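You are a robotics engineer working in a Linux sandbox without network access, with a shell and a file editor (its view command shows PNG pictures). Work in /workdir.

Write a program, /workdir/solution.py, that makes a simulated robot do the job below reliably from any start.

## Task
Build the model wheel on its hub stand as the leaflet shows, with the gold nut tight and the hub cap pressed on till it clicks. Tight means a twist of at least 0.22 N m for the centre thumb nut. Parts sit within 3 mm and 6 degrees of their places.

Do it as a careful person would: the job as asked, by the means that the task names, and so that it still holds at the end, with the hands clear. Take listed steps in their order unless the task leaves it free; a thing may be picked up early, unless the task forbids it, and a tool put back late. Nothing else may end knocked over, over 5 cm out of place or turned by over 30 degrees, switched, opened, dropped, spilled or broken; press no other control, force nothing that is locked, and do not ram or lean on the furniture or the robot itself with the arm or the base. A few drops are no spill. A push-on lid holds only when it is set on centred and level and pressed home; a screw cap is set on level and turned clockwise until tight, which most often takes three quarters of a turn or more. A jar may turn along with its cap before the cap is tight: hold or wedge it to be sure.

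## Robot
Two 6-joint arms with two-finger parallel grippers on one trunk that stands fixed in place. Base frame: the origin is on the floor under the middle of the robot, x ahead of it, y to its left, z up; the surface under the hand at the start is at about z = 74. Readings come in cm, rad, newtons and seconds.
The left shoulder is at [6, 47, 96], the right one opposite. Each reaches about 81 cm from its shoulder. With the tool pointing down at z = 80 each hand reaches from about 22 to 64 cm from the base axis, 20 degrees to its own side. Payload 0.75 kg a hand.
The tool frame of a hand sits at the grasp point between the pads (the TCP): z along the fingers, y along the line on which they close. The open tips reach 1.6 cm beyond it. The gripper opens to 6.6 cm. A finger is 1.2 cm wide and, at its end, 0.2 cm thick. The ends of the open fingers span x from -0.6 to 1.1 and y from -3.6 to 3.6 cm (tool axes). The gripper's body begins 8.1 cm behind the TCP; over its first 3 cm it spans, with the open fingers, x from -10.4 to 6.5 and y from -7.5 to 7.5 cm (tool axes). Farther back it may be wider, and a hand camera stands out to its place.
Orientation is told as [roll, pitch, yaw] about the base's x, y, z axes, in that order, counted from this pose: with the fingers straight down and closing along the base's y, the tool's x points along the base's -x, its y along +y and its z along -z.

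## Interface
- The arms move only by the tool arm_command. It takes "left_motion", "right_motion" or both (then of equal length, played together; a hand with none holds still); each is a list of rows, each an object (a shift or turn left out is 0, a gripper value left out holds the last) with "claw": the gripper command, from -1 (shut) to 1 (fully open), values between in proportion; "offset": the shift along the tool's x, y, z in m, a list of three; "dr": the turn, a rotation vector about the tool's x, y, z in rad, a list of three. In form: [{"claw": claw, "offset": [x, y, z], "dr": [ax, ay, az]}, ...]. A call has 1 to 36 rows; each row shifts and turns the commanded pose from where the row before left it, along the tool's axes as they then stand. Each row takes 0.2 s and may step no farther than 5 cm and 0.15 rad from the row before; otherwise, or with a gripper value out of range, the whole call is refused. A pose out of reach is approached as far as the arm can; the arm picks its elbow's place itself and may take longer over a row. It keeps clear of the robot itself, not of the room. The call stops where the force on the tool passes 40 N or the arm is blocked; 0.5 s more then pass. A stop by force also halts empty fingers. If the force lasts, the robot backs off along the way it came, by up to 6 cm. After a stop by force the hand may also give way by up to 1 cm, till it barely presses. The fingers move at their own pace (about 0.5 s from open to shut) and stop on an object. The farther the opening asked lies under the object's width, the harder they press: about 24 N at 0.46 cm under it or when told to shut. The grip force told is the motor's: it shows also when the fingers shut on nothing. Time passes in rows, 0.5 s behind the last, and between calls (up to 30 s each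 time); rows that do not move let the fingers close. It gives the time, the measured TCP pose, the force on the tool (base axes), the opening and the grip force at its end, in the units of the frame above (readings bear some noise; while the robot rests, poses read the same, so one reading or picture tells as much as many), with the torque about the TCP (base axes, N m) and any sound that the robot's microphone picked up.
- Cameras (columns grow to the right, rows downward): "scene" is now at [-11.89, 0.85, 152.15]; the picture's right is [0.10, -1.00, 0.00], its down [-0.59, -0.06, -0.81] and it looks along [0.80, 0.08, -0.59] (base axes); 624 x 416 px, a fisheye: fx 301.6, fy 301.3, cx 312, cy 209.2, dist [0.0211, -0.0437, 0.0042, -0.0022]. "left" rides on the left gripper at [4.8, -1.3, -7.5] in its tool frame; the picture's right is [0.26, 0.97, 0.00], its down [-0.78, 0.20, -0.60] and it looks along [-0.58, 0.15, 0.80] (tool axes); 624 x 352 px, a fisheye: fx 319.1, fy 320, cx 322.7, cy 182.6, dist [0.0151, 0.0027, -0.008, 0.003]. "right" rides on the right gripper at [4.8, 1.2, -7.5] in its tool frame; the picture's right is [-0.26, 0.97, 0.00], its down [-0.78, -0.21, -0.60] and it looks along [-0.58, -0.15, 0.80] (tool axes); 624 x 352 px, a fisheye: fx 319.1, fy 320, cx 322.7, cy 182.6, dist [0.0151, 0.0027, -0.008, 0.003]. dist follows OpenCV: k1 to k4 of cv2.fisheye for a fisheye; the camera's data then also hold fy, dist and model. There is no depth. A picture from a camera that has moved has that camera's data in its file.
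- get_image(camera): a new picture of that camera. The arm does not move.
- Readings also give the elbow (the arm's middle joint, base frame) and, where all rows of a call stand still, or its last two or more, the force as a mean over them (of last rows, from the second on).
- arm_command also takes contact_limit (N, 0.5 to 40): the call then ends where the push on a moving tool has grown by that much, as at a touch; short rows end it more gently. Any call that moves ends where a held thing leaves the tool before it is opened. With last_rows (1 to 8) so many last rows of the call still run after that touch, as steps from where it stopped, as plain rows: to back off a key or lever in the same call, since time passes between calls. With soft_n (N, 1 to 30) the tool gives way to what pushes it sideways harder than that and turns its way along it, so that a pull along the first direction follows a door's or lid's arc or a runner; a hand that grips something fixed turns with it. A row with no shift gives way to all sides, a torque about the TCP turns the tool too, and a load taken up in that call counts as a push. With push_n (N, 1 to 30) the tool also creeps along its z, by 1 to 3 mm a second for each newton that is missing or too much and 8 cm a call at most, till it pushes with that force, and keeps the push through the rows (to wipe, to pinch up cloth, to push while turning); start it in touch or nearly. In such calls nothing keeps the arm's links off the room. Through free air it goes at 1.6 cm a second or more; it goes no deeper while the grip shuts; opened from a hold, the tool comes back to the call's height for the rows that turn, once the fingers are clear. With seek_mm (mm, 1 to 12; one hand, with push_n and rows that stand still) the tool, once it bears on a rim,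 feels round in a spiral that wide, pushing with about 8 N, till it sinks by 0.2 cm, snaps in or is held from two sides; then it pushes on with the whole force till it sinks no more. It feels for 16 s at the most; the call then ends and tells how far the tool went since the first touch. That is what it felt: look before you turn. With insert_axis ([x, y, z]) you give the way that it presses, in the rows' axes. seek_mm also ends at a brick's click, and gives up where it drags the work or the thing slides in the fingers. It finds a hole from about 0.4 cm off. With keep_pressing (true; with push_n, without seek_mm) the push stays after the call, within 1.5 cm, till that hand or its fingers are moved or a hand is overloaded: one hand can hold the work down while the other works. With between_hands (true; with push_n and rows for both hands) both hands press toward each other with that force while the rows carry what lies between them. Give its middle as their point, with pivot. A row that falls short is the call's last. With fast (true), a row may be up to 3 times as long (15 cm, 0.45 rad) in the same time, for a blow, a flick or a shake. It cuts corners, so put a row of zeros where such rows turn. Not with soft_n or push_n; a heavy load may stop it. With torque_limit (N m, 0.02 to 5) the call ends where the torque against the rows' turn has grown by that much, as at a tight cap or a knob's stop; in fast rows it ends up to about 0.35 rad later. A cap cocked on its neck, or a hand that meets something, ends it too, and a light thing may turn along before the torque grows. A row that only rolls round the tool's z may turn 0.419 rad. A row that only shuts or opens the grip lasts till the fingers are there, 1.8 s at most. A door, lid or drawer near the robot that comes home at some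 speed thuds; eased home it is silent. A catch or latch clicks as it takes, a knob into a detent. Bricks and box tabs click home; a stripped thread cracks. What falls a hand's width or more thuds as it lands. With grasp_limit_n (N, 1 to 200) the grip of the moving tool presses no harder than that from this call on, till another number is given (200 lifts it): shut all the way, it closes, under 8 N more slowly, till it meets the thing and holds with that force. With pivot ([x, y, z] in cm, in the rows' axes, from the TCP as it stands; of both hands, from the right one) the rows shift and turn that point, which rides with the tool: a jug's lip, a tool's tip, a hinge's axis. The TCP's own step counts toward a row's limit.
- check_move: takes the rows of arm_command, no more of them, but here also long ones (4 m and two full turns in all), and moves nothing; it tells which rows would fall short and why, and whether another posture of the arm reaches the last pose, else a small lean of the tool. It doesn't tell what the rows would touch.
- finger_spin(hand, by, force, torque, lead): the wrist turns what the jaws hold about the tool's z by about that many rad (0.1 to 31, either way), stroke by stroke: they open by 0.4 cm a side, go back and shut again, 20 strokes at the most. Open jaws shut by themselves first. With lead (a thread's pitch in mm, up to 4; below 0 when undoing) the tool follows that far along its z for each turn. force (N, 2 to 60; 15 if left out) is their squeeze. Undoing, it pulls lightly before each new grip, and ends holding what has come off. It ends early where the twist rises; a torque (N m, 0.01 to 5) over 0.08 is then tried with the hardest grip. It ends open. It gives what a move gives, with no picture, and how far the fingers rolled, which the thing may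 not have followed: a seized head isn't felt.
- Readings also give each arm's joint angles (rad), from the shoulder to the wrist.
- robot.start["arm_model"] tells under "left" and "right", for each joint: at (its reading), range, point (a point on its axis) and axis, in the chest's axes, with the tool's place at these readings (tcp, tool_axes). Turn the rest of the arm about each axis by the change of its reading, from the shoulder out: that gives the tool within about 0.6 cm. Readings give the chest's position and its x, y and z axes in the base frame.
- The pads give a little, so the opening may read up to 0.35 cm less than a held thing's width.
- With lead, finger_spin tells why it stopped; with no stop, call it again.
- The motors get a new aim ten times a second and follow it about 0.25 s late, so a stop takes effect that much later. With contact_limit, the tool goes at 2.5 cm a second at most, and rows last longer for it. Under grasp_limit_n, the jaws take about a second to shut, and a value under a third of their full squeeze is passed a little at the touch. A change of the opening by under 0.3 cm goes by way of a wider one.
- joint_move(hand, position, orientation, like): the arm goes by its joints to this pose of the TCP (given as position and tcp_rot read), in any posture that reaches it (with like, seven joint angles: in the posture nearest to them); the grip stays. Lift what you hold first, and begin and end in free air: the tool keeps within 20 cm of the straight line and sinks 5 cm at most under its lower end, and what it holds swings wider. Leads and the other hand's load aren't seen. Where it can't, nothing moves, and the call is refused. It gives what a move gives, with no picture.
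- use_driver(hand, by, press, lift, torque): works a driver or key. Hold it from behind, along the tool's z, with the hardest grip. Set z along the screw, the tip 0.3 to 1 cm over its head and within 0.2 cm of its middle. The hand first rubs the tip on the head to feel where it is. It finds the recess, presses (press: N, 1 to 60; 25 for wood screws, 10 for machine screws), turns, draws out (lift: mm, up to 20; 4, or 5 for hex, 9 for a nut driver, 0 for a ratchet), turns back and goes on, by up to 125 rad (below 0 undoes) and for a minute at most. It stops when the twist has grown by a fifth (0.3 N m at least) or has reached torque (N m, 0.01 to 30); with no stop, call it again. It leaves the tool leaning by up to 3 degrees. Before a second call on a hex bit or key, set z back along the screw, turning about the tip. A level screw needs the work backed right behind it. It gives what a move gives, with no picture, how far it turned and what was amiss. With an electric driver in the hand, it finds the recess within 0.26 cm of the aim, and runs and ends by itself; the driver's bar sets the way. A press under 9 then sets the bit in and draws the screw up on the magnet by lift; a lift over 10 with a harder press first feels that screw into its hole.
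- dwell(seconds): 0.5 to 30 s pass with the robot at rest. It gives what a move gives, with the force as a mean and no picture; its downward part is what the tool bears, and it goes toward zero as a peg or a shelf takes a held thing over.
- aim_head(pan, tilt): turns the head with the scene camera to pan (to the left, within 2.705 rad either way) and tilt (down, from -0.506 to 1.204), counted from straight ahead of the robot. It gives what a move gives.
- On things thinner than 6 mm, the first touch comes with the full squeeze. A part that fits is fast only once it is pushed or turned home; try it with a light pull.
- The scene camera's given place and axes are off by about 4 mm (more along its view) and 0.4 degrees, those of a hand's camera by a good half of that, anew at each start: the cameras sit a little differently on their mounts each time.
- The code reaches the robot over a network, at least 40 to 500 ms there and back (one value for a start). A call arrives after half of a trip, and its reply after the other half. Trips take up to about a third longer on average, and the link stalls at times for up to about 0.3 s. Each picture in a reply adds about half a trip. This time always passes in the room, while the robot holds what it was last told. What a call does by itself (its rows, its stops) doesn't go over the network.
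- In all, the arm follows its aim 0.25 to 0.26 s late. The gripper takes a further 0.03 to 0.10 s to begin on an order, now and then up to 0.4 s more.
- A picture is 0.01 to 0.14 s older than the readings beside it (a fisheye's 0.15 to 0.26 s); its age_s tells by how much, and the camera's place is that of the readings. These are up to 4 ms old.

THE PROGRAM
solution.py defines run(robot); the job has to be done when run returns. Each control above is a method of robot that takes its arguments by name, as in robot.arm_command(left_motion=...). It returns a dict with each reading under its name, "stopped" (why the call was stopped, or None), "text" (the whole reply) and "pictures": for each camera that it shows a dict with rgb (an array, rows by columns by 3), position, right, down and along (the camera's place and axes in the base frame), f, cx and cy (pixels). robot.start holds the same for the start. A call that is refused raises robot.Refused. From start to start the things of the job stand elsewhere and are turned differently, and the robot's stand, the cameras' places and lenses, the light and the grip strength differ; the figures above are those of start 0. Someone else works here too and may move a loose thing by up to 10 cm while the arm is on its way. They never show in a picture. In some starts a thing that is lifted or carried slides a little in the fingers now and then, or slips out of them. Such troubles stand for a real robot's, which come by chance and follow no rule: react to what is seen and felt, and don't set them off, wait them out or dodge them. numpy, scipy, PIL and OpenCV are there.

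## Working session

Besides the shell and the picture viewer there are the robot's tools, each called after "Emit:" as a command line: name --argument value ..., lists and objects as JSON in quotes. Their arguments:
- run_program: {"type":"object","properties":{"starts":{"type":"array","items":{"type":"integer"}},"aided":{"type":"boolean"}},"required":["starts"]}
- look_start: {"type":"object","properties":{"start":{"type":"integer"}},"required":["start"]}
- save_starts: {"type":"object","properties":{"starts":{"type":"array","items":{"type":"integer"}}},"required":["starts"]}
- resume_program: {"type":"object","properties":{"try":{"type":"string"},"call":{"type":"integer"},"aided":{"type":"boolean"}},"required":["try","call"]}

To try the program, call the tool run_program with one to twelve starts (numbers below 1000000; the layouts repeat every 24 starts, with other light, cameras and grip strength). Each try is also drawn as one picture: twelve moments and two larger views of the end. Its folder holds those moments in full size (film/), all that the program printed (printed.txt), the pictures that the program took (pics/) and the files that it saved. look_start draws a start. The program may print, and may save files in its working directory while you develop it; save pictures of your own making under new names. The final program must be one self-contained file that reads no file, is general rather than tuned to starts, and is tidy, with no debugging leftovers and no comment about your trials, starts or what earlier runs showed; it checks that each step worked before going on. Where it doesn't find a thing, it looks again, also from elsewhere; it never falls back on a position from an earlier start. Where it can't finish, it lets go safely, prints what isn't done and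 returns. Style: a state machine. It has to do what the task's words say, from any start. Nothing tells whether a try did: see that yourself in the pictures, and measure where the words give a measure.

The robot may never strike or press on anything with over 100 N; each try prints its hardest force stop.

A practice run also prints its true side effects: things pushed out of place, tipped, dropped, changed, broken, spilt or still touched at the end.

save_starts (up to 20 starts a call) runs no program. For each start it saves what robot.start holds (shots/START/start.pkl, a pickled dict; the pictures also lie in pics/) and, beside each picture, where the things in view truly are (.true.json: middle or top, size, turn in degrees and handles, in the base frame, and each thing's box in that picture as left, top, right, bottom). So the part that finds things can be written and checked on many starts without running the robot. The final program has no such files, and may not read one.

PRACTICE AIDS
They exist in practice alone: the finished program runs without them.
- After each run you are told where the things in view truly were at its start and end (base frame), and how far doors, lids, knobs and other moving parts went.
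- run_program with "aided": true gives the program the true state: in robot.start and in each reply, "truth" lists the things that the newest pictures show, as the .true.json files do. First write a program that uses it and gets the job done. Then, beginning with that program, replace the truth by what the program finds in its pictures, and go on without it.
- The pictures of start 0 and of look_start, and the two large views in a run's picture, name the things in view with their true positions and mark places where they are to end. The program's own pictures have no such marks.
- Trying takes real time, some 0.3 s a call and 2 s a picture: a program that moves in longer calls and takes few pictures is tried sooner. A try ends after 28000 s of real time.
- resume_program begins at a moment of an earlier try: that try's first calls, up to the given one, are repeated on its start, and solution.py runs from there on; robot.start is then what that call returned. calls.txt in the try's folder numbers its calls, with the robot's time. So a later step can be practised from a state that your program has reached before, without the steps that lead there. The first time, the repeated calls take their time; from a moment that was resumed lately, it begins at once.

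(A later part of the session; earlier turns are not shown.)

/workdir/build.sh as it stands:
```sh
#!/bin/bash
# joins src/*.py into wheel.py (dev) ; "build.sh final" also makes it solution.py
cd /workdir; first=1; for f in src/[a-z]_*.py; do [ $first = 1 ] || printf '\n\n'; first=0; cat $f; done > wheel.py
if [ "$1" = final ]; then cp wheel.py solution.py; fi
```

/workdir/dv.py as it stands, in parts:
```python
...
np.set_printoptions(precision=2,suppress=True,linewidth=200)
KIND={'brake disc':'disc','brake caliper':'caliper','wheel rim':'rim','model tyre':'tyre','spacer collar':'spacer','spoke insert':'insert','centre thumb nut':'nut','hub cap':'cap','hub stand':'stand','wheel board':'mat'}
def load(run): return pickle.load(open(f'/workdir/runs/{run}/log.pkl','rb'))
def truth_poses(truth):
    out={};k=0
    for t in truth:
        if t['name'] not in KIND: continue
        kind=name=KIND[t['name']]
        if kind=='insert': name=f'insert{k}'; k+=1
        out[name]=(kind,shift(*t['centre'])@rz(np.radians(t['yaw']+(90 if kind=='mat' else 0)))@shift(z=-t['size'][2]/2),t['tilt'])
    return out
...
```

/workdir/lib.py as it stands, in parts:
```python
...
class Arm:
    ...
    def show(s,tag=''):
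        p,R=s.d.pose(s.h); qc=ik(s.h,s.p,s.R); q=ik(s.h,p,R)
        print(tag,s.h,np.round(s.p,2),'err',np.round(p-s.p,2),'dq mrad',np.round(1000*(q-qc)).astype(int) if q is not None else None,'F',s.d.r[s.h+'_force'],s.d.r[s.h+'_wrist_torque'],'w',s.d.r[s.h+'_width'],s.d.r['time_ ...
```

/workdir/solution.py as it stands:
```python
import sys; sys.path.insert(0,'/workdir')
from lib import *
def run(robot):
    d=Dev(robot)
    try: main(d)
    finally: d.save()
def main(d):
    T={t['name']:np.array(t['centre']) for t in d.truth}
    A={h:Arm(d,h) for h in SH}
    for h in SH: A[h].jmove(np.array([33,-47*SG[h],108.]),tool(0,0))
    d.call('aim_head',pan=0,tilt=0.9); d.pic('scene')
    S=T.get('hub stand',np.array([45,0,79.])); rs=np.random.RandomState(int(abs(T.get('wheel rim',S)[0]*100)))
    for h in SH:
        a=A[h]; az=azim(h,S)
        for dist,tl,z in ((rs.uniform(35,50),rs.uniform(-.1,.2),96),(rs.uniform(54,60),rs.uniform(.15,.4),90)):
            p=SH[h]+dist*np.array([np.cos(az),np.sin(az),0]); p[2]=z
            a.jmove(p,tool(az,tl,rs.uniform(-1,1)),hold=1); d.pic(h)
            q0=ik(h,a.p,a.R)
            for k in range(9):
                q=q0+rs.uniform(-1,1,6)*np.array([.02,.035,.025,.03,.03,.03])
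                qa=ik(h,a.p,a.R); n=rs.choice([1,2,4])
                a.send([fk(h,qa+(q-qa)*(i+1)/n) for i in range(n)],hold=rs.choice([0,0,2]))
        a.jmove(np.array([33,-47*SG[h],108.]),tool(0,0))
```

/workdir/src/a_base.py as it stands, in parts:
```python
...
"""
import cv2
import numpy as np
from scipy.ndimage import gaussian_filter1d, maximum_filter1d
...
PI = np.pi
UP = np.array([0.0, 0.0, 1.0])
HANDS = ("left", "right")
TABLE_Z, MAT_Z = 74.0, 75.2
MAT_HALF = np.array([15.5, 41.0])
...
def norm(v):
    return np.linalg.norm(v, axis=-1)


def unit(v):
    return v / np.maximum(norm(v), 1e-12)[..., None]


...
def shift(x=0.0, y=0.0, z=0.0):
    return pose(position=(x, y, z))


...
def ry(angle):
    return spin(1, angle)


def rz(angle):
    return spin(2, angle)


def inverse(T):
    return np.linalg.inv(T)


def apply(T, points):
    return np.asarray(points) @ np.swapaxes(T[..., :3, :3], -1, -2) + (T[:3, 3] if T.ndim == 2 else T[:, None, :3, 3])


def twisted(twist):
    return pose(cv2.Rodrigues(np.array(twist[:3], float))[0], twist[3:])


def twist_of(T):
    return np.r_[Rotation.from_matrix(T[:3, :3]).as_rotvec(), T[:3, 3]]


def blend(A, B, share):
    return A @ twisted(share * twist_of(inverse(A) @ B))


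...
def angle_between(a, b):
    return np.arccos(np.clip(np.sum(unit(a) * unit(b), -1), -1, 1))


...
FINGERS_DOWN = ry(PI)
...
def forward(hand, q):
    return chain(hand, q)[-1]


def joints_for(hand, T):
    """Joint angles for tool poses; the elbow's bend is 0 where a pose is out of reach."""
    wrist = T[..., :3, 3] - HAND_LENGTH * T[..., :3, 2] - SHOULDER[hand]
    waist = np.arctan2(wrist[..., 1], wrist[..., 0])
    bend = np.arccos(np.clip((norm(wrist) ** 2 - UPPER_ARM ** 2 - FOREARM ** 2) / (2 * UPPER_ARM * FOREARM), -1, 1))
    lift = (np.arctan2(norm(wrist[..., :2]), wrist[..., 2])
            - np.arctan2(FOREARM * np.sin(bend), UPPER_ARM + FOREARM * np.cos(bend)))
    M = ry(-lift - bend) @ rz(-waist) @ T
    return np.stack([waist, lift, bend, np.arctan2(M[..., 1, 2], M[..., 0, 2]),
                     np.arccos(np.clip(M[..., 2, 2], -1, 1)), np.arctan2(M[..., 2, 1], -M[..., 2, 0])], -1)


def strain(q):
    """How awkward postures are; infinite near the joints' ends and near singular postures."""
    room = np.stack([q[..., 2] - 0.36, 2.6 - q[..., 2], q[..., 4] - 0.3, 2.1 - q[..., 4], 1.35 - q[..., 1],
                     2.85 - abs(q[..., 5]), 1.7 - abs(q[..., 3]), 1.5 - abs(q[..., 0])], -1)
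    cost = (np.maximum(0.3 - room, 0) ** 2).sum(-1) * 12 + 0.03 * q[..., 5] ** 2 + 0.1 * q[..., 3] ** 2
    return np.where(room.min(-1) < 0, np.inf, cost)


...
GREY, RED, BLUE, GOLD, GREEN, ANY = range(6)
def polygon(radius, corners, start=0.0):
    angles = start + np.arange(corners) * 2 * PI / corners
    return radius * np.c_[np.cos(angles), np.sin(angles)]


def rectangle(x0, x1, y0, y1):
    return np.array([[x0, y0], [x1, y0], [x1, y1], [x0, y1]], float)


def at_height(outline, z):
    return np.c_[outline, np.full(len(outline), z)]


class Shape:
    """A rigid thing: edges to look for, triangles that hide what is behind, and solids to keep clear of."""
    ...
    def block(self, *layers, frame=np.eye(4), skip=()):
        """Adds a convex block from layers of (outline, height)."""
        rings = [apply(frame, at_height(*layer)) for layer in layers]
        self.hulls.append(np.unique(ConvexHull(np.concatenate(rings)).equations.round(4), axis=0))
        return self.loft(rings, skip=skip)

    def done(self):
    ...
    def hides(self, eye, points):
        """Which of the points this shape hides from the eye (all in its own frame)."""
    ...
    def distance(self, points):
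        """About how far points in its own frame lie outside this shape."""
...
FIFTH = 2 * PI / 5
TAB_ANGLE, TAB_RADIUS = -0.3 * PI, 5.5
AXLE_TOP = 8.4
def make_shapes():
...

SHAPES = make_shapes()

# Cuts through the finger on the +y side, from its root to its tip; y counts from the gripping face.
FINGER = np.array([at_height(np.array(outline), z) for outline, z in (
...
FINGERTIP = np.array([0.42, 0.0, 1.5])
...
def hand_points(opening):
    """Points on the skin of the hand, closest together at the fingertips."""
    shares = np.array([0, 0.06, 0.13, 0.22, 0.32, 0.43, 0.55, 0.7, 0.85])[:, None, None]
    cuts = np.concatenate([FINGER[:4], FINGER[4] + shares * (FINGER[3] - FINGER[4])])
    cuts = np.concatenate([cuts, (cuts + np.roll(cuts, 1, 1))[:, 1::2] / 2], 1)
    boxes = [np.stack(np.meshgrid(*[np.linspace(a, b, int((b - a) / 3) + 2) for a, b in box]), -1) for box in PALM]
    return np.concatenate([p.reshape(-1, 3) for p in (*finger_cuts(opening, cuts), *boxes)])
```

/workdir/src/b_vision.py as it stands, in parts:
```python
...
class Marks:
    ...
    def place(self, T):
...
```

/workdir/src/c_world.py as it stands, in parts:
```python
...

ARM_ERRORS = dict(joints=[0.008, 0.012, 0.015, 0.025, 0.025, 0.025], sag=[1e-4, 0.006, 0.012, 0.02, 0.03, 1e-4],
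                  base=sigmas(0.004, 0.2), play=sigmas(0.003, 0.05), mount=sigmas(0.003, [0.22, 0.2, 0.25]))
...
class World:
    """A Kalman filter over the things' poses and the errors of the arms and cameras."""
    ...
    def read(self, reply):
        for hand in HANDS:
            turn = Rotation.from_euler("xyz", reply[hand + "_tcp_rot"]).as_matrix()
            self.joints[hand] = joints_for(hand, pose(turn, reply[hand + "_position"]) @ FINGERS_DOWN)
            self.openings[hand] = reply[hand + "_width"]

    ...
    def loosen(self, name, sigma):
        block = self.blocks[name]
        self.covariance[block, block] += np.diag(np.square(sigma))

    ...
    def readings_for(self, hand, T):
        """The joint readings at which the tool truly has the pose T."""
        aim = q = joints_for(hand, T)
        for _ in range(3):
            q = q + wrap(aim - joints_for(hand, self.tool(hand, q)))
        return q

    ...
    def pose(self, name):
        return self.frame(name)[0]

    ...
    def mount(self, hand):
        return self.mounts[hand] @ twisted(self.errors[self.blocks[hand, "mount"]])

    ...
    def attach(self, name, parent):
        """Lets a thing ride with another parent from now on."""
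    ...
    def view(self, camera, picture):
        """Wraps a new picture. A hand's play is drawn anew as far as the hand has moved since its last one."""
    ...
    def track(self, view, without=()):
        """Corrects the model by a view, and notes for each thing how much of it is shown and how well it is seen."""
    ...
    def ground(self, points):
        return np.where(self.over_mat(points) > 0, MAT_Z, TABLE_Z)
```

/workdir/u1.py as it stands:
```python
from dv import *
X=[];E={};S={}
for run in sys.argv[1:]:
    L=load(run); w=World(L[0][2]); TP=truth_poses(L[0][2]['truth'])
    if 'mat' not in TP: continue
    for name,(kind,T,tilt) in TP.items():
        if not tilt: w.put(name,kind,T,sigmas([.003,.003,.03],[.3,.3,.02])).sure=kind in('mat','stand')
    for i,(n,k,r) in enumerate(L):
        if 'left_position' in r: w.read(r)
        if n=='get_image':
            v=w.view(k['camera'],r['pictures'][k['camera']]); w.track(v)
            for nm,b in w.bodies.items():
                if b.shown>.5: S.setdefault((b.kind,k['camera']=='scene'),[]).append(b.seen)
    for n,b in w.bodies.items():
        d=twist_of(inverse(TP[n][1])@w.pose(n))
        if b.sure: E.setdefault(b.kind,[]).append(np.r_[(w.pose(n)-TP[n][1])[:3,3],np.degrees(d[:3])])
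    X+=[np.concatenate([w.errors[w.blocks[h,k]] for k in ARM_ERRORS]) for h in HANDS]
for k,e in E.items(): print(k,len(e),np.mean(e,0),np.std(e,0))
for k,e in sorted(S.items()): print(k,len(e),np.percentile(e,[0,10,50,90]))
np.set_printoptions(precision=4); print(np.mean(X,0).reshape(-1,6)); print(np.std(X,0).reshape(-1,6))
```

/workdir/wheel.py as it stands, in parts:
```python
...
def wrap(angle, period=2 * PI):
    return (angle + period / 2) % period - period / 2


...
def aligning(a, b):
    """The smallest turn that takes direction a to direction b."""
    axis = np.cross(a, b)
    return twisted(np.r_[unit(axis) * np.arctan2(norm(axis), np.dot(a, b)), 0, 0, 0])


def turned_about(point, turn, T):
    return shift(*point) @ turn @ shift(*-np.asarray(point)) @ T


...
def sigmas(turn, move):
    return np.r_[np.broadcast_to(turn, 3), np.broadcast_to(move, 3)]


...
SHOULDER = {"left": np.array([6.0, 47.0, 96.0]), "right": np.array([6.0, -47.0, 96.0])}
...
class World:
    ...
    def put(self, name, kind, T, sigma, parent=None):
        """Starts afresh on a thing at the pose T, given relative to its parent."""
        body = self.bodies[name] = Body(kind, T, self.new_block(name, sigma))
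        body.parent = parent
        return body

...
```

```bash
cd /workdir
python - <<'E'
s=open('src/c_world.py').read()
s=s.replace("joints=[0.008, 0.012, 0.015, 0.025, 0.025, 0.025], sag=[1e-4, 0.006, 0.012, 0.02, 0.03, 1e-4]","joints=[0.01, 0.008, 0.01, 0.035, 0.025, 0.03], sag=[1e-4, 0.006, 0.01, 0.02, 0.02, 1e-4]")
open('src/c_world.py','w').write(s)
E
cat > src/d_plan.py <<'E'
# ------------------------------------------------------------------------------------------- planning

MAX_OPENING = 6.6
PAD = np.array([0.42, 0.0, 1.1])
HOVER = 3.5
ANY_TURN = np.radians(np.arange(0, 360, 15))

# Where each part sits on the stand, the turns about the axle that it may have there,
# and how far above its seat it first meets something that it has to fit.
Seat = namedtuple("Seat", "place turns entry")
SEATS = dict(
    disc=Seat(shift(z=2.13), ANY_TURN, 2.95),
    caliper=Seat(shift(4.95, 0, 1.12), [TAB_ANGLE], 1.05),
    rim=Seat(shift(z=1.7), FIFTH * np.arange(5), 1.7),
    tyre=Seat(shift(z=2.03), ANY_TURN, 3.3),
    spacer=Seat(shift(z=5.13), ANY_TURN, 3.3),
    nut=Seat(shift(z=6.0), ANY_TURN, 2.4),
    insert=Seat(shift(5.06, 0, 4.05), FIFTH * (np.arange(5) + 0.5), 1.3),
    cap=Seat(shift(z=7.27), ANY_TURN, 1.15))
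# The fingers don't fit between tyre and rim, so the tyre is let go this far above its seat.
LET_GO = dict.fromkeys(SEATS, 0.0) | dict(tyre=1.4)


class Grasps:
    """The ways to pinch one kind of part: tool poses in the part's frame, with widths and costs."""

    def __init__(self, *pinches):
        pitches = np.radians(np.arange(-180, 180, 7.5))
        tools, widths, costs = [], [], []
        for frames, width, heights, cost in pinches:
            for frame in frames:
                for rank, height in enumerate(heights):
                    for flip in (0, PI):
                        tools.append(frame @ shift(z=height) @ rz(flip) @ ry(pitches) @ FINGERS_DOWN @ shift(*-PAD))
                        widths += [width] * len(pitches)
                        costs.append(cost + 0.15 * rank + 0.6 * np.minimum(pitches ** 2, 1.5))
        self.tools, self.widths, self.costs = np.concatenate(tools), np.array(widths), np.concatenate(costs)


ACROSS = rz(ANY_TURN[:12])
BETWEEN_SPOKES = rz((FIFTH * (np.arange(5)[:, None] + [0.3, 0.5, 0.7])).ravel())
GRASPS = dict(
    disc=Grasps((ACROSS, 4.76, (1.1, 1.3), 0)),
    caliper=Grasps(([shift(0.55)], 2.78, (1.3, 1.7, 0.9), 0), ([rz(PI / 2)], 2.47, (2.0,), 2)),
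    rim=Grasps((BETWEEN_SPOKES @ shift(6.8) @ rz(PI / 2), 0.3, (1.8, 2.4), 0)),
    tyre=Grasps((rz(ANY_TURN) @ shift(8.17) @ rz(PI / 2), 2.05, (2.45, 2.65), 0)),
    spacer=Grasps((ACROSS, 3.64, (0.52, 0.7), 0)),
    nut=Grasps((ACROSS, 3.48, (0.6, 0.85), 0)),
    insert=Grasps(([shift(0.15)], 0.6, (1.38, 1.6), 0), ([rz(PI / 2)], 2.85, (0.55, 0.3), 2)),
    cap=Grasps((ACROSS, 2.5, (0.62, 0.85, 0.4), 0)))

Plan = namedtuple("Plan", "cost hand grasp width opening target on_stand")


def gaps(world, tools, points, without=()):
    """How far points that ride on each of the tool poses stay from the table and what stands on it."""
    points = apply(tools, points).astype(np.float32)
    gap = points[..., 2] - TABLE_Z
    if world.leaflet is not None:
        gap = np.minimum(gap, LEAFLET.distance(apply(inverse(world.leaflet), points)))
    for name, body in world.bodies.items():
        T = world.pose(name)
        corners = apply(T, body.shape.corners)
        near = np.all((points > corners.min(0) - 3) & (points < corners.max(0) + 3), -1)
        if name not in without and near.any():
            doubt = 0 if body.sure else 0.3
            gap[near] = np.minimum(gap[near], body.shape.distance(apply(inverse(T), points[near])) - doubt)
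    return gap


def crowding(world, tools, opening, without=(), steps=(0, 0.8, 1.8)):
    """A cost for the hand's nearness to things as it comes in along its fingers; infinite where it would touch."""
    points = hand_points(opening)
    margins = 0.04 + 0.06 * (FINGERTIP[2] - points[:, 2])
    cost = np.zeros(len(tools))
    for back in steps:
        open_ = np.isfinite(cost)
        if open_.any():
            slack = gaps(world, tools[open_] @ shift(z=-back), points, without) - margins
            cost[open_] += np.where(slack.min(1) < 0, np.inf, 0.5 * np.sum(np.maximum(0.4 - slack, 0) ** 2, 1))
    return cost


def effort(hand, tools, rise=0.0):
    """The strain of reaching tool poses, of backing away from them, and of standing higher."""
    variants = (tools, tools @ shift(z=-HOVER), shift(z=rise) @ tools)
    joints = [joints_for(hand, T) for T in variants]
    smooth = np.all([abs(q - joints[0]).max(-1) < 1.0 for q in joints], 0)
    return np.where(smooth, np.max([strain(q) for q in joints], 0), np.inf)


def by_width(costs, widths, limit, judge):
    """Adds judge(indices, width) to the lowest costs, and rules the others out."""
    chosen = np.argsort(costs)[:limit]
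    chosen = chosen[np.isfinite(costs[chosen])]
    result = np.full(len(costs), np.inf)
    for width in np.unique(widths[chosen]):
        i = chosen[widths[chosen] == width]
        result[i] = costs[i] + judge(i, width)
    return result


class Planner:
    """Finds the best way to get one part onto the stand, if need be by way of a free spot on the mat."""

    def __init__(self, world, name, turns):
        self.world, self.name, self.kind = world, name, world.bodies[name].kind
        self.grasps, self.seat = GRASPS[self.kind], SEATS[self.kind]
        self.targets = rz(np.array(turns)) @ self.seat.place
        self.fits = {hand: self.fitting(hand) for hand in HANDS}

    def fitting(self, hand):
        """For each grasp, the cost of fitting the part with it, and the best of its seats."""
        grasps, count = self.grasps, len(self.targets)
        usable = np.nonzero(grasps.tools[:, 2, 2] < -0.3)[0]
        tools = (self.world.pose("stand") @ shift(z=LET_GO[self.kind]) @ self.targets)[None] @ grasps.tools[usable, None]
        tools = tools.reshape(-1, 4, 4)
        _, first, copy = np.unique(tools.reshape(-1, 16).round(2) + 0.0, axis=0, return_index=True, return_inverse=True)
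        tools, widths = tools[first], np.repeat(grasps.widths[usable], count)[first]
        rise = AXLE_TOP + 1 - self.seat.place[2, 3] if self.kind != "insert" else 3.0
        costs = by_width(effort(hand, tools, rise), widths, 700,
                         lambda i, width: crowding(self.world, tools[i], width + 0.7, [self.name]))
        table = np.full((len(grasps.tools), count), np.inf)
        table[usable] = costs[copy.ravel()].reshape(-1, count)
        return table.min(1), table.argmin(1)

    def picking(self, hand, extra):
        """For each grasp, the cost of taking the part where it lies plus extra, and the opening to come with."""
        grasps, tools = self.grasps, self.world.pose(self.name) @ self.grasps.tools
        costs = np.where(tools[:, 2, 2] < -0.45, effort(hand, tools, 2.0) + grasps.costs + extra, np.inf)
        costs += 0.5 * tools[:, 2, 1] ** 2
        openings = np.minimum(grasps.widths + np.array([[1.8], [0.9]]), MAX_OPENING)
        options = np.array([by_width(costs + 0.5 * k, row, 400, lambda i, width: crowding(self.world, tools[i], width))
                            for k, row in enumerate(openings)])
        return options.min(0), openings[options.argmin(0), np.arange(len(costs))]

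    def plan(self, cost, hand, i, opening, target, on_stand):
        return Plan(cost, hand, self.grasps.tools[i], self.grasps.widths[i], opening, target, on_stand)

    def direct(self, hand):
        fit, seat = self.fits[hand]
        costs, openings = self.picking(hand, fit)
        i = costs.argmin()
        return self.plan(costs[i], hand, i, openings[i], self.targets[seat[i]], True)

    def spots(self):
        """Upright poses on free parts of the mat, and what it would cost to go on from each."""
        world, shape = self.world, SHAPES[self.kind]
        reach = MAT_HALF - min(0.75 * shape.radius + 1, 8)
        grid = np.stack(np.meshgrid(*[np.linspace(-r, r, int(r / 1.5)) for r in reach], [MAT_Z - TABLE_Z]), -1)
        places = np.array([shift(*p) for p in apply(world.pose("mat"), grid.reshape(-1, 3))])
        ring = np.concatenate([at_height(polygon(shape.radius * r, 20), 1.0) for r in (0.1, 0.55, 1)])
        room = np.minimum(gaps(world, places, ring, ["mat", self.name]).min(1), 2.2)
        order = np.argsort(norm(places[:, :2, 3] - [30, 0]) - 8 * room)
        places = places[order[room[order] > 0.6][:24]]
        spots = (places[:, None] @ rz(ANY_TURN[::2])).reshape(-1, 4, 4)
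        onward = np.full(len(spots), np.inf)
        for hand in HANDS:
            costs = self.fits[hand][0] + self.grasps.costs
            good = np.nonzero(np.isfinite(costs) & (self.grasps.tools[:, 2, 2] < -0.78))[0]
            good = good[np.argsort(costs[good])[:120]]
            if len(good):
                onward = np.minimum(onward, (effort(hand, spots[:, None] @ self.grasps.tools[good], 2.0) + costs[good]).min(1))
        return spots, onward

    def indirect(self, hand, spots, onward):
        """Sets the part down as near to upright as the hand can, where the next grasp is a good one."""
        grasps, shape = self.grasps, SHAPES[self.kind]
        now = angle_between(self.world.pose(self.name)[:3, 2], UP)
        pitches = angle_between(grasps.tools[:, :3, 2], -UP)
        costs, openings = self.picking(hand, 3 * np.maximum(pitches - 0.65, 0))
        best = Plan(np.inf, *[None] * 6)
        for i in np.argsort(costs)[:40]:
            if costs[i] + onward.min(initial=np.inf) >= best.cost:
                break
            G = grasps.tools[i]
            side = np.sign(np.cross(G[:3, 2], -UP) @ G[:3, 1]) or 1.0
            leans = [0.0] + [lean for lean in pitches[i] - np.array([0.9, 0.78, 0.66]) if 0 < lean < now - 0.5]
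            for lean in leans:
                tipped = twisted(np.r_[G[:3, 1] * side * lean, 0, 0, 0])
                tipped[:3, 3] = -apply(tipped, shape.middle)
                tipped[2, 3] -= apply(tipped, shape.corners)[:, 2].min()
                tools = spots @ tipped @ G
                total = by_width(costs[i] + onward + 4 * lean + effort(hand, tools, 2.0), np.zeros(len(spots)), 12,
                                 lambda k, _: crowding(self.world, tools[k], grasps.widths[i] + 0.7, [self.name]))
                if total.min() < best.cost:
                    best = self.plan(total.min(), hand, i, openings[i], spots[total.argmin()] @ tipped, False)
        return best._replace(cost=best.cost + 2.0)

    def best(self):
        plans = [self.direct(hand) for hand in HANDS]
        if min(plan.cost for plan in plans) > 3.0:
            spots = self.spots()
            plans += [self.indirect(hand, *spots) for hand in HANDS]
        return min(plans, key=lambda plan: plan.cost)


def viewpoint(world, hand, point, distance, earlier=(), without=()):
    """A tool pose whose camera sees the point between the open fingers, unlike from earlier eyes, and its cost."""
    eye = world.mount(hand)[:3, 3]
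    turns = (rz(ANY_TURN)[:, None] @ ry(np.radians([-60, -45, -30, -15, 0, 15, 30, 45]))).reshape(-1, 4, 4)
    turns = np.concatenate([turns @ FINGERS_DOWN, turns[:, :, :] @ rz(PI / 2) @ FINGERS_DOWN, turns @ rz(-PI / 2) @ FINGERS_DOWN])
    ranges = distance + np.array([0, 5, 10])
    tools = np.concatenate([shift(*point) @ turns @ shift(*-(eye + r * unit(FINGERTIP - eye))) for r in ranges])
    joints, eyes = joints_for(hand, tools), apply(tools, eye[None])[:, 0]
    costs = strain(joints) + 0.25 * norm(joints - world.joints[hand]) + np.repeat([0, 0.6, 1.4], len(turns))
    costs += 3 * np.maximum(angle_between(eyes - point, UP) - 0.55, 0) ** 2 + 0.5 * (1 + tools[:, 2, 2])
    for other in earlier:
        costs += 6 * np.maximum(0.55 - angle_between(eyes - point, other - point), 0)

    def judge(i, _):
        blocked = np.zeros(len(i))
        for name in set(world.bodies) - {"mat", *without}:
            back = inverse(world.pose(name))
            blocked += world.bodies[name].shape.hides(apply(back, point), apply(back, eyes[i]))
        return 2 * blocked + np.where(gaps(world, tools[i], hand_points(MAX_OPENING)).min(1) < 2.5, np.inf, 0)

    costs = by_width(costs, np.zeros(len(costs)), 150, judge)
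    return tools[costs.argmin()], costs.min()
E
cat > src/e_arm.py <<'E'
# ----------------------------------------------------------------------------------------------- arms

class Trouble(Exception):
    """A step didn't go as planned."""


def friction(q):
    """By how much each joint's command leads its reading: the middle of that range, and its half width."""
    s = np.sin(q[1])
    middle = np.array([0, 4.7 - 20.8 * s, 14.9 * s - 7.6, 0, 6.2 - 13.9 * s, 0])
    return middle / 1000, np.array([3, 8 + 9.5 * abs(s), 5.6, 1.5, 1.5, 1.5]) / 1000


def ease(share):
    share = np.clip(share, 0, 1)
    return share * share * (3 - 2 * share)


class Arm:
    """Moves one hand along paths of joint readings, leading each joint by its friction."""

    def __init__(self, robot, world, hand):
        self.robot, self.world, self.hand = robot, world, hand
        self.reply = robot.start
        self.forget()

    @property
    def joints(self):
        return self.world.joints[self.hand]

    @property
    def tool(self):
        return self.world.tool(self.hand)

    @property
    def opening(self):
        return self.world.openings[self.hand]

    @property
    def load(self):
        return next((name for name, body in self.world.bodies.items() if body.parent == self.hand), None)

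    def forget(self):
        self.slip = np.zeros(6)
        self.aim = self.joints + friction(self.joints)[0]

    def send(self, rows, **options):
        for first in range(0, len(rows), 36):
            self.reply = self.robot.arm_command(**{self.hand + "_motion": rows[first:first + 36]}, **options)
            self.world.read(self.reply)
            if self.reply["stopped"] or "out of reach" in self.reply["text"]:
                self.forget()
                raise Trouble(f"the {self.hand} arm stopped: {self.reply['stopped'] or 'out of reach'}")

    def paced(self, path, speed):
        """Points of a path, one for each row, that start and end gently."""
        tools = forward(self.hand, path)
        turns = Rotation.from_matrix(np.swapaxes(tools[:-1, :3, :3], 1, 2) @ tools[1:, :3, :3]).magnitude()
        lengths = np.r_[0, np.cumsum(np.maximum(norm(np.diff(tools[:, :3, 3], axis=0)) / (0.2 * speed), turns / 0.135) + 1e-9)]
        count = int(np.ceil(lengths[-1] + 2.0))
        rates = np.minimum(1, np.minimum(np.arange(1, count + 1) / 2, np.arange(count, 0, -1) / 2.5))
        marks = np.cumsum(rates) / rates.sum() * lengths[-1]
        return np.stack([np.interp(marks, lengths, column) for column in path.T], 1)

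    def follow(self, points, opening=None, touching=False, **options):
        """Commands one row for each point. In free air, what is left of the error mends the believed command."""
        rows, last = [], self.joints
        for q in points:
            self.slip = np.clip(self.slip + (q - last) / 0.0015, -1, 1)
            middle, band = friction(q)
            aim, last = q + middle + band * self.slip, q
            A, B = forward(self.hand, self.aim), forward(self.hand, aim)
            step = twist_of(inverse(A) @ B)
            parts = int(max(norm(step[:3]) / 0.148, norm(step[3:]) / 4.9)) + 1
            for k in range(parts):
                part = twist_of(inverse(blend(A, B, k / parts)) @ blend(A, B, (k + 1) / parts))
                rows.append(dict(offset=(part[3:] / 100).tolist(), dr=part[:3].tolist()))
            self.aim = aim
        if opening is not None:
            rows[0]["claw"] = float(np.clip(2 * opening / MAX_OPENING - 1, -1, 1))
        self.send(rows + [{}], **options)
        if not touching:
            middle, band = friction(self.joints)
            self.slip = np.where(abs(self.slip) == 1, self.slip, np.clip((self.aim - self.joints - middle) / band, -1, 1))
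            self.aim = self.joints + middle + band * self.slip

    def straight(self, start, T):
        """The path of readings that takes the tool from the readings start straight to the true pose T."""
        A, B = forward(self.hand, start), forward(self.hand, self.world.readings_for(self.hand, T))
        path = joints_for(self.hand, np.array([blend(A, B, share) for share in np.linspace(0, 1, 13)]))
        if path[:, 2].min() < 0.15 or abs(np.diff(path, axis=0)).max() > 0.5:
            raise Trouble(f"the {self.hand} arm can't reach there")
        return path

    def line(self, T, speed=6.0, **options):
        self.follow(self.paced(self.straight(self.joints, T), speed), **options)

    def travel(self, T, opening=None, leave=None):
        """Goes to the true pose T, first straight to leave, then in as low an arch as keeps clear of everything."""
        world, load = self.world, self.load
        first = self.joints[None] if leave is None else self.straight(self.joints, leave)
        start, end = first[-1], world.readings_for(self.hand, T)
        points = hand_points(max(self.opening, opening or 0))
        if load:
            points = np.r_[points, apply(world.bodies[load].local, world.bodies[load].shape.probes)]
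        shares = np.linspace(0, 1, 41)[:, None]
        best = None
        for rise, tuck in ((0, 0), (0.05, 0), (0.1, 0), (0.17, 0), (0.12, 0.3), (0.27, 0), (0.22, 0.5), (0.4, 0.3), (0.3, 0.9)):
            onward = shares if rise == 0 else ease((shares - 0.05) / 0.9)
            arch = np.minimum(1, 4.5 * np.minimum(shares, 1 - shares)) * [0, -rise - tuck / 2, tuck, 0, rise - tuck / 2, 0]
            path = start + onward * (end - start) + arch
            path[:, 4] = np.clip(path[:, 4], min(0.35, start[4], end[4]), 2.1)
            tools = np.array([world.tool(self.hand, q) for q in path[::2]])
            gap = gaps(world, tools, points, [load]).min(1)
            away = [norm(apply(tools, points) - apply(tools[k], points)).max(1) for k in (0, -1)]
            wanted = np.minimum(2.5, np.minimum(gap[0] - 0.3 + 0.1 * away[0], gap[-1] - 0.3 + 0.1 * away[1]))
            slack = np.min(gap - wanted)
            if best is None or slack > best[0]:
                best = slack, path, gap.min() - min(gap[0], gap[-1], 0.6)
            if slack >= 0:
                break
        if best[2] < -0.3:
            raise Trouble(f"no free way for the {self.hand} arm")
        self.follow(self.paced(np.r_[first[:-1], best[1]], 16.0 if load else 21.0), opening)

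    def grip(self, opening, **options):
        self.send([dict(claw=float(np.clip(2 * opening / MAX_OPENING - 1, -1, 1)))], **options)

    def relax(self):
        """Takes the push out of a hand that touches something."""
        self.slip = np.zeros(6)
        self.follow([self.joints], touching=True)
E
python - <<'E'
s=open('/workdir/src/a_base.py').read()
s=s.replace('import cv2\nimport numpy','from collections import namedtuple\n\nimport cv2\nimport numpy')
s=s.replace("SHAPES = make_shapes()\n","SHAPES = make_shapes()\nLEAFLET = Shape(ANY, 5.0).block((rectangle(0, 15, -24, 24), 0), (rectangle(4, 15, -24, 24), 27)).done()\n")
open('/workdir/src/a_base.py','w').write(s)
E
./build.sh; python - <<'E'
import json,glob
for s in range(24):
    d=json.load(open(f'/workdir/shots/{s}/pics/000_scene.true.json'))
    if s==0: print(d.keys())
    import pickle
    T=d.get('things') or d.get('truth')
    print(s,' '.join(f"{t['name'].split()[-1][:4]}({t['centre'][0]:.0f},{t['centre'][1]:.0f}){'T%d'%t['tilt'] if t.get('tilt') else ''}" for t in T if t['name'] not in ('wheel board',) and 'centre' in t))
E
```

```text
dict_keys(['time_s', 'things'])
0 disc(53,24) cali(39,-11) rim(55,-19) tyre(35,34) coll(59,6)T42 inse(50,-39) inse(30,-43)T13 inse(27,-24)T28 inse(35,-43)T14 inse(39,-34) nut(64,18) cap(31,15) stan(42,0)
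1 disc(56,20) cali(55,8) rim(50,-20) tyre(35,36) coll(52,29) inse(36,14) inse(31,-25) inse(31,-44) inse(27,-18)T34 inse(51,-35) nut(29,16) cap(62,12) stan(42,0)
2 disc(56,28) cali(30,15) rim(50,-20) tyre(39,31) coll(63,5) inse(54,-7) inse(30,-0) inse(50,-33) inse(30,-21) inse(40,-36) nut(63,-9) cap(52,8) stan(42,0)
3 disc(50,4) cali(33,-10) rim(62,-28) tyre(46,31) coll(58,14) inse(61,-8) inse(30,-24) inse(31,-35) inse(42,-27) inse(46,-39) nut(62,5) cap(53,-50) stan(46,-10)
4 disc(62,19) cali(38,11) rim(55,-25) tyre(43,30) coll(63,9) inse(30,-17) inse(34,-26) inse(32,-34)T32 inse(38,-45) inse(42,-18) nut(53,7) cap(63,-8) stan(46,-4)
5 disc(55,21) cali(31,12) rim(51,-19) tyre(36,40) coll(54,1) inse(34,-12) inse(33,-42)T29 inse(37,-22) inse(26,-30) inse(52,-39) nut(64,7) cap(39,-32) stan(42,0)
6 disc(69,18) cali(39,-2) rim(58,-25) tyre(46,32) coll(36,14) inse(42,-21) inse(35,-20) inse(38,-10)T20 inse(47,-45) inse(57,-43)T16 nut(71,-18) cap(38,-27) stan(52,0)
7 disc(62,20) cali(52,11) rim(54,-17) tyre(40,32) coll(58,29) inse(59,-4) inse(39,-28) inse(31,-14) inse(32,-39)T36 inse(61,-30) nut(30,6) cap(36,-4) stan(46,0)
8 disc(52,19) cali(54,-7) rim(54,-20) tyre(39,31) coll(38,-14) inse(55,-35) inse(40,-24) inse(33,-32) inse(36,-43) inse(42,-36) nut(31,-16) cap(51,27) stan(42,0) leaf(77,0)
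9 disc(65,12)T13 cali(62,-10) rim(62,-26) tyre(49,35) coll(33,8) inse(44,-19) inse(41,-42) inse(32,-32)T19 inse(30,-21) inse(55,-44) nut(31,-5)T21 cap(29,1)T180 stan(46,-4)
10 disc(50,12) cali(31,15)T56 rim(61,-22) tyre(48,33) coll(64,9) inse(30,-15) inse(34,1) inse(60,-39) inse(37,-50) inse(43,-36) nut(35,-24) cap(44,-18) stan(46,-4)
11 disc(60,10) cali(36,14) rim(49,-23) tyre(45,35) coll(60,-8) inse(36,-19) inse(32,-27)T17 inse(34,-9) inse(52,-48)T127 inse(62,-31) nut(46,20) cap(68,-21) stan(46,-4)
12 disc(64,21) cali(44,16) rim(63,-27) tyre(45,31) coll(48,-22) inse(67,-11) inse(38,-17) inse(35,-36) inse(31,-14) inse(32,-47) nut(40,-24) cap(41,-39) stan(46,-4)
13 disc(45,15) cali(31,-0) rim(52,-23) tyre(44,38) coll(58,4) inse(36,-15) inse(42,-44) inse(27,-25)T36 inse(34,-28) inse(50,-42)T18 nut(29,-8) cap(61,-10) stan(42,0)
14 disc(58,26) cali(44,12) rim(53,-22) tyre(39,31) coll(64,6) inse(38,-16) inse(28,-4) inse(28,-32)T25 inse(52,-40) inse(40,-43) nut(53,17) cap(29,10) stan(42,0)
15 disc(56,21) cali(61,8)T56 rim(50,-20) tyre(36,39) coll(28,15) inse(29,-20) inse(28,-5) inse(55,-33) inse(37,-42)T20 inse(37,-32) nut(28,6) cap(56,2) stan(42,0)
16 disc(56,29) cali(39,-15) rim(50,-20) tyre(36,38) coll(52,14) inse(38,-42)T38 inse(47,-33) inse(26,-27) inse(29,-35) inse(56,-33) nut(60,-2)T26 cap(62,5) stan(42,0)
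17 disc(63,20) cali(47,7) rim(55,-23) tyre(39,30) coll(56,9) inse(38,-34) inse(32,1)T35 inse(34,-9) inse(44,-44) inse(58,-38) nut(35,8) cap(39,-21) stan(46,-4)
18 disc(57,28) cali(60,3) rim(51,-20) tyre(35,38) coll(44,23) inse(28,-2) inse(31,-21) inse(43,-44) inse(34,-12) inse(43,-37) nut(56,-6) cap(40,17) stan(42,0)
19 disc(65,10)T13 cali(36,2) rim(59,-26) tyre(42,33) coll(61,23) inse(33,12) inse(46,-29) inse(50,-48) inse(42,-44) inse(31,-42)T23 nut(65,-7)T34 cap(40,6) stan(46,-4)
20 disc(59,12) cali(56,26) rim(55,-25) tyre(41,28) coll(61,-3) inse(54,-47)T19 inse(30,-29) inse(30,-15) inse(37,-49) inse(46,-37) nut(37,10) cap(34,4) stan(46,-4)
21 disc(66,17) cali(39,8) rim(58,-19) tyre(44,35) coll(53,19) inse(42,-44) inse(41,-15) inse(41,-28) inse(53,-36) inse(36,-37) nut(36,-1) cap(61,-30) stan(52,0)
22 disc(63,16) cali(50,12) rim(55,-27) tyre(44,26) coll(34,-5) inse(37,-31) inse(56,-45) inse(35,-48) inse(30,-20) inse(41,-17) nut(62,2) cap(36,8) stan(46,-4)
23 disc(52,19) cali(31,16) rim(55,-19) tyre(35,34) coll(53,31) inse(40,-40) inse(34,-21) inse(53,-37) inse(30,-33) inse(50,-31) nut(62,16) cap(55,7) stan(42,0)
```

```bash
cd /workdir; cat > devlog.py <<'E'
import pickle, numpy as np
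class Logged:
    """wraps the robot, keeps every call"""
    def __init__(s,robot):
        s.rb=robot; s.start=robot.start; s.Refused=robot.Refused; s.log=[('start',{},robot.start)]; s.truth={}; s.t=0; s.notes=[]
    def __getattr__(s,name):
        def call(**kw):
            r=getattr(s.rb,name)(**kw); s.log.append((name,kw,r)); s.t=r.get('time_s',s.t); return r
        return call
    def save(s): pickle.dump(s.log,open('log.pkl','wb')); pickle.dump(s.notes,open('notes.pkl','wb'))
E
cat > x1.py <<'E'
# physics exploration with truth-initialised bodies
from dv import *
from devlog import Logged
import traceback
ROUND=('disc','tyre','spacer','nut','cap')
PARK={h:shift(33,s*47,108)@FINGERS_DOWN for h,s in (('left',1),('right',-1))}
class X:
    def __init__(s,robot):
        s.rb=robot; s.w=World(robot.start); s.arms={h:Arm(robot,s.w,h) for h in HANDS}; s.free=list(SEATS['insert'].turns); s.f=open('dev.txt','w'); s.active=None
    def p(s,*a): print('%d %.0f'%(len(s.rb.log)-1,s.rb.t),*a,file=s.f,flush=True)
    def look(s,c):
        r=s.rb.get_image(camera=c); v=s.w.view(c,r['pictures'][c]); s.w.track(v); s.truth=r['truth']
        s.rb.notes.append((len(s.rb.log)-1,c,v.pose,v.white,v.covered.astype(bool).tobytes()[:0],s.w.tool(c) if c in HANDS else None,s.w.openings.get(c),{n:(b.kind,s.w.pose(n),b.seen,b.shown) for n,b in s.w.bodies.items()}))
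        return v
    def terr(s,name):
        k=s.w.bodies[name].kind; m=s.w.middle(name)
        c=[t for t in s.truth if KIND.get(t['name'])==k]
        if not c: return 'no truth'
        t=min(c,key=lambda t:norm(np.array(t['centre'])-m)); T=s.w.pose(name)
        return 'est-true %s true %s tilt %s/%.0f yaw %s/%.0f seen %.2f shown %.2f'%(m-t['centre'],np.array(t['centre']),t['tilt'],np.degrees(angle_between(T[:3,2],UP)),t['yaw'],np.degrees(np.arctan2(T[1,0],T[0,0])),s.w.bodies[name].seen,s.w.bodies[name].shown)
    def use(s,h):
        if s.active not in (None,h): s.arms[s.active].travel(PARK[s.active],6.6)
        s.active=h; return s.arms[h]
    def survey(s):
        w=s.w
        for h in HANDS: s.arms[h].travel(PARK[h],6.6)
        s.rb.aim_head(pan=0,tilt=0.9)
        r=s.rb.get_image(camera='scene'); TP=truth_poses(r['truth']+[t for t in s.rb.start['truth'] if t['name'] in('hub stand','wheel board')])
        s.tilted=set()
        for name,(kind,T,tilt) in TP.items():
            w.put(name,kind,T,sigmas([.003,.003,1e-4 if kind in ROUND else .03],[.3,.3,.02])).sure=kind in('mat','stand')
            if tilt: s.tilted.add(name); w.loosen(name,sigmas([.2,.2,0],.2))
        w.leaflet=shift(w.pose('mat')[0,3]+15.5+8,w.pose('mat')[1,3],74)
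        w.track(w.view('scene',r['pictures']['scene']))
    def inspect(s,name):
        w=s.w; pt=w.middle(name); d=18+SHAPES[w.bodies[name].kind].radius
        o={h:viewpoint(w,h,pt,d,without=[name]) for h in HANDS}; h=min(o,key=lambda h:o[h][1]+0.02*norm(pt-SHOULDER[h]))
        s.use(h).travel(o[h][0],6.6); v=s.look(h); s.p('inspect',name,h,s.terr(name))
        if name in s.tilted or w.bodies[name].kind in('insert','caliper'):
            s.arms[h].travel(viewpoint(w,h,pt,d,[v.eye],[name])[0]); s.look(h)
    def resync(s,name):
        b=s.w.bodies[name]; s.w.track
        if b.seen<0.45:
            r=s.rb.get_image(camera='scene'); TP=truth_poses(r['truth']); others=[s.w.middle(n) for n in s.w.bodies if n!=name and s.w.bodies[n].kind==b.kind]
            c=[T for k,T,t in TP.values() if k==b.kind and all(norm(apply(T,b.shape.middle)-o)>1.5 for o in others)]
            if c and norm(c[0][:3,3]-s.w.pose(name)[:3,3])>0.6:
                s.p('moved',name); s.w.put(name,b.kind,c[0],sigmas([.003,.003,1e-4 if b.kind in ROUND else .03],[.2,.2,.02])); return True
    def pick(s,name,plan):
        w=s.w; arm=s.use(plan.hand); b=w.bodies[name]
        arm.travel(w.pose(name)@plan.grasp@shift(z=-HOVER),6.6); s.look(plan.hand); s.p(' hover',s.terr(name))
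        if s.resync(name): return False
        arm.line(w.pose(name)@plan.grasp@shift(z=-1.5),opening=plan.opening)
        arm.line(w.pose(name)@plan.grasp,3)
        e=twist_of(inverse(w.pose(name)@plan.grasp)@arm.tool)
        arm.grip(0); s.p(' grip err',np.degrees(e[:3]),e[3:],'w',arm.opening,arm.reply[plan.hand+'_finger_force'])
        if abs(arm.opening-plan.width+0.15)>0.45: raise Trouble('width')
        local=inverse(arm.tool)@w.pose(name); P=local@plan.grasp; pad=apply(P,PAD)
        local=shift(y=-pad[1])@turned_about(pad,aligning(P[:3,1],[0,1,0]),local)
        w.put(name,b.kind,local,sigmas([.04,.04,1e-4 if b.kind in ROUND else .03],.12),plan.hand).sure=True
        return True
    def carry(s,name,T): return T@inverse(s.w.bodies[name].local)
    def off(s,name,plan):
        D=inverse(s.w.pose('stand'))@s.w.pose(name); return D[:3,3]-plan.target[:3,3], np.degrees(twist_of(inverse(plan.target)@D)[:3])
    def at(s,name,plan,h,dxy=(0,0)): return s.carry(name,s.w.pose('stand')@shift(*dxy,h)@plan.target)
    def state(s,name,plan,tag):
        a=s.arms[plan.hand]; d,r=s.off(name,plan); s.p('  ',tag,'at',d,r,'F',a.reply[plan.hand+'_force'],a.reply[plan.hand+'_wrist_torque'],'w',a.opening,[l for l in a.reply['text'].split('\n') if 'sound' in l.lower() or 'hear' in l.lower()]); return d[2]
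    def fit(s,name,plan):
        w=s.w; arm=s.arms[plan.hand]; h=plan.hand; kind=w.bodies[name].kind; seat=SEATS[kind]
        up=shift(z=2.0)@arm.tool
        if not plan.on_stand:
            arm.travel(s.carry(name,shift(z=1.5)@plan.target),leave=up); s.look(h); s.p(' over spot',s.terr(name))
            arm.line(s.carry(name,shift(z=-0.1)@plan.target),3,touching=True); arm.relax(); w.attach(name,None); w.loosen(name,sigmas([.02,.02,0 if kind in ROUND else .03],.1))
            arm.grip(plan.width+.9); arm.line(arm.tool@shift(z=-HOVER)); s.look(h); s.p(' set down',s.terr(name)); return False
        high=max(seat.entry+1.2,AXLE_TOP+1-seat.place[2,3] if kind in('disc','rim') else 0)
        arm.travel(s.at(name,plan,high),leave=up); s.look(h); s.p(' high',s.terr(name)); s.state(name,plan,'high')
        if high>seat.entry+2: arm.line(s.at(name,plan,seat.entry+1.2)); s.look(h); s.p(' low',s.terr(name))
        arm.line(s.at(name,plan,seat.entry+0.5),3); s.look(h); s.p(' entry',s.terr(name)); z=s.state(name,plan,'entry')
        goal=seat.entry+0.5; end=LET_GO[kind] if LET_GO[kind] else -0.5; sought=0
        while goal>end+0.01:
            goal=max(goal-0.45,end); arm.line(s.at(name,plan,goal),2,touching=True); z=s.state(name,plan,'goal %.2f'%goal)
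            if z-goal>0.45:
                s.look(h); s.p('   stuck',s.terr(name))
                if z>0.35 and sought<1 and kind!='nut':
                    sought+=1; arm.relax()
                    r=s.rb.arm_command(**{h+'_motion':[{}]*3},push_n=20 if kind=='cap' else 8,seek_mm=3,insert_axis=list(arm.tool[:3,:3].T@-UP)); w.read(r); arm.reply=r; arm.forget()
                    s.p('   seek',r['stopped'],r['text'].split('\n')[0][:300]); goal=z=s.state(name,plan,'sought')
                else: break
        if kind=='nut': s.screw(name,plan)
        if kind=='cap':
            r=s.rb.arm_command(**{h+'_motion':[{}]*12},push_n=20,insert_axis=list(arm.tool[:3,:3].T@-UP)); w.read(r); arm.reply=r; arm.forget(); s.p(r['text'][:200]); s.state(name,plan,'pushed')
        arm.relax(); s.state(name,plan,'relaxed'); w.attach(name,'stand'); w.loosen(name,sigmas([.02,.02,0 if kind in ROUND else .02],[.1,.1,.15])); w.loosen('stand',sigmas([0,0,.005],[.03,.03,0]))
        arm.grip(plan.width+0.7)
        if kind=='tyre': w.put(name,kind,plan.target,sigmas([.05,.05,1e-4],[.1,.1,.5]),'stand')
        arm.line(arm.tool@shift(z=-HOVER)); arm.travel(viewpoint(w,h,w.middle(name),17+SHAPES[kind].radius,without=[name])[0],6.6); s.look(h); s.p(' done',s.terr(name),s.off(name,plan),'| stand',s.terr('stand'))
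        return True
    def screw(s,name,plan):
        w=s.w; arm=s.arms[plan.hand]; h=plan.hand; total=0
        for stroke in range(14):
            axis=w.pose('stand'); T0=arm.tool
            def about(a,T): return axis@rz(a)@inverse(axis)@T
            angles=np.arange(0,5.5,.05)
            def span(sign):
                T=about(sign*angles,T0); q=joints_for(h,T); ok=np.isfinite(strain(q))&np.r_[True,abs(np.diff(q,axis=0)).max(1)<.5]; ok[:3]=True
                return angles[np.argmin(np.r_[ok,False])-1]
            if stroke:
                a=span(1); arm.follow(arm.paced(np.array([w.readings_for(h,about(x,shift(z=.05)@T0)) for x in np.linspace(0,a,40)]),20)); 
                G=inverse(w.pose(name))@arm.tool
                arm.line(shift(*(w.pose('stand')[:3,3]-apply(arm.tool,inverse(plan.grasp)[:3,3]))[:2],-.05)@arm.tool,2); arm.grip(0); w.attach(name,h); T0=arm.tool; s.p('   regrip',arm.opening)
            a=span(-1); z0=T0[2,3]; done=0
            while done<a-0.05:
                piece=min(1.2,a-done); T=arm.tool; zt=T[2,3]-0.25
                path=np.array([w.readings_for(h,shift(z=zt-T0[2,3])@about(-x,T0)) for x in np.linspace(done,done+piece,12)])
                try: arm.follow(arm.paced(path,15),touching=True,torque_limit=0.3)
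                except Trouble as t:
                    s.p('   TORQUE',t,arm.reply['text'][:200].replace('\n','|')); s.state(name,plan,'stop'); s.look(h); s.p('   ',s.terr(name)); return
                done+=piece; total+=piece; s.state(name,plan,'turned %.1f'%total)
            s.look(h); s.p('   stroke',stroke,s.terr(name))
            arm.relax(); w.attach(name,'stand'); arm.grip(plan.width+1.0)
        arm.grip(0); w.attach(name,h)
    def do(s,name):
        w=s.w; kind=w.bodies[name].kind
        s.inspect(name)
        if name in s.tilted: s.p('SKIP tilted',name); return
        for _ in range(4):
            t=time.process_time(); plan=Planner(w,name,s.free if kind=='insert' else SEATS[kind].turns).best()
            if not np.isfinite(plan.cost): s.p('NO PLAN',name); return
            T=w.pose(name)@plan.grasp
            s.p('plan',name,plan.hand,'cost %.2f'%plan.cost,plan.on_stand,'open',plan.opening,'tilt %.0f'%np.degrees(angle_between(T[:3,2],-UP)),'q',joints_for(plan.hand,T),'cpu %.1f'%(time.process_time()-t))
            if s.pick(name,plan) and s.fit(name,plan):
                if kind=='insert': s.free=[a for a in s.free if abs(wrap(a-np.arctan2(plan.target[1,3],plan.target[0,3])))>.1]
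                return
    def run(s):
        s.survey()
        for name in ['disc','caliper','rim','tyre','spacer','nut']+[n for n in s.w.bodies if n.startswith('insert')]+['cap']: s.do(name)
        s.arms[s.active].travel(PARK[s.active]); s.look('scene')
def run(robot):
    rb=Logged(robot); x=X(rb)
    try: x.run()
    except Exception as e: x.p(traceback.format_exc()); print('failed',e)
    rb.save()
E
cat > solution.py <<'E'
import sys; sys.path.insert(0,'/workdir')
from x1 import run
E
cat > u2.py <<'E'
# offline planner check from truth
from dv import *
import x1
for st in sys.argv[1:]:
    L=load(f'008_start{st}'); w=World(L[0][2]); w.read(L[2][2]); TP=truth_poses(L[4][2]['truth']+[t for t in L[0][2]['truth'] if t['name'] in('hub stand','wheel board')])
    for name,(kind,T,tilt) in TP.items(): w.put(name,kind,T,sigmas(.003,.1)).sure=True
    w.leaflet=shift(w.pose('mat')[0,3]+15.5+8,w.pose('mat')[1,3],74); free=list(SEATS['insert'].turns); out=[]
    for name in ['disc','caliper','rim','tyre','spacer','nut']+[n for n in w.bodies if n.startswith('insert')]+['cap']:
        kind=TP[name][0]
        if TP[name][2]: 
            T=TP[name][1].copy(); T[2,3]=w.ground(T[:3,3])+.0; T[2,3]=max(T[2,3],75.2); w.put(name,kind,T,sigmas(.003,.1)).sure=True
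        for k in range(3):
            t=time.process_time(); p=Planner(w,name,free if kind=='insert' else SEATS[kind].turns).best(); t=time.process_time()-t
            if not np.isfinite(p.cost): out.append(name[:3]+' NONE'); break
            out.append('%s%s %s c%.1f t%.0f %.1fs'%(name[:3],'' if p.on_stand else '*',p.hand[0],p.cost,np.degrees(angle_between(p.grasp[:3,2],-UP)),t))
            w.put(name,kind,p.target,sigmas(.003,.1),'stand' if p.on_stand else None).sure=True
            if p.on_stand:
                if kind=='insert': free=[a for a in free if abs(wrap(a-np.arctan2(p.target[1,3],p.target[0,3])))>.1]
                break
    print(int(st)%24,' | '.join(out))
E
python u2.py 24 26 30 31
```

```text
0 dis l c0.3 t15 0.7s | cal r c0.1 t0 0.1s | rim r c0.0 t8 0.8s | tyr l c0.2 t0 1.2s | spa l c1.2 t30 0.4s | nut l c1.0 t30 0.6s | ins r c0.2 t0 0.3s | ins r c0.4 t7 0.2s | ins r c0.6 t22 0.2s | ins r c0.5 t7 0.1s | ins r c0.6 t30 0.1s | cap l c0.2 t8 1.0sTraceback (most recent call last):
  File "/workdir/u2.py", line 9, in <module>
    kind=TP[name][0]
         ~~^^^^^^
KeyError: 'cap'
```

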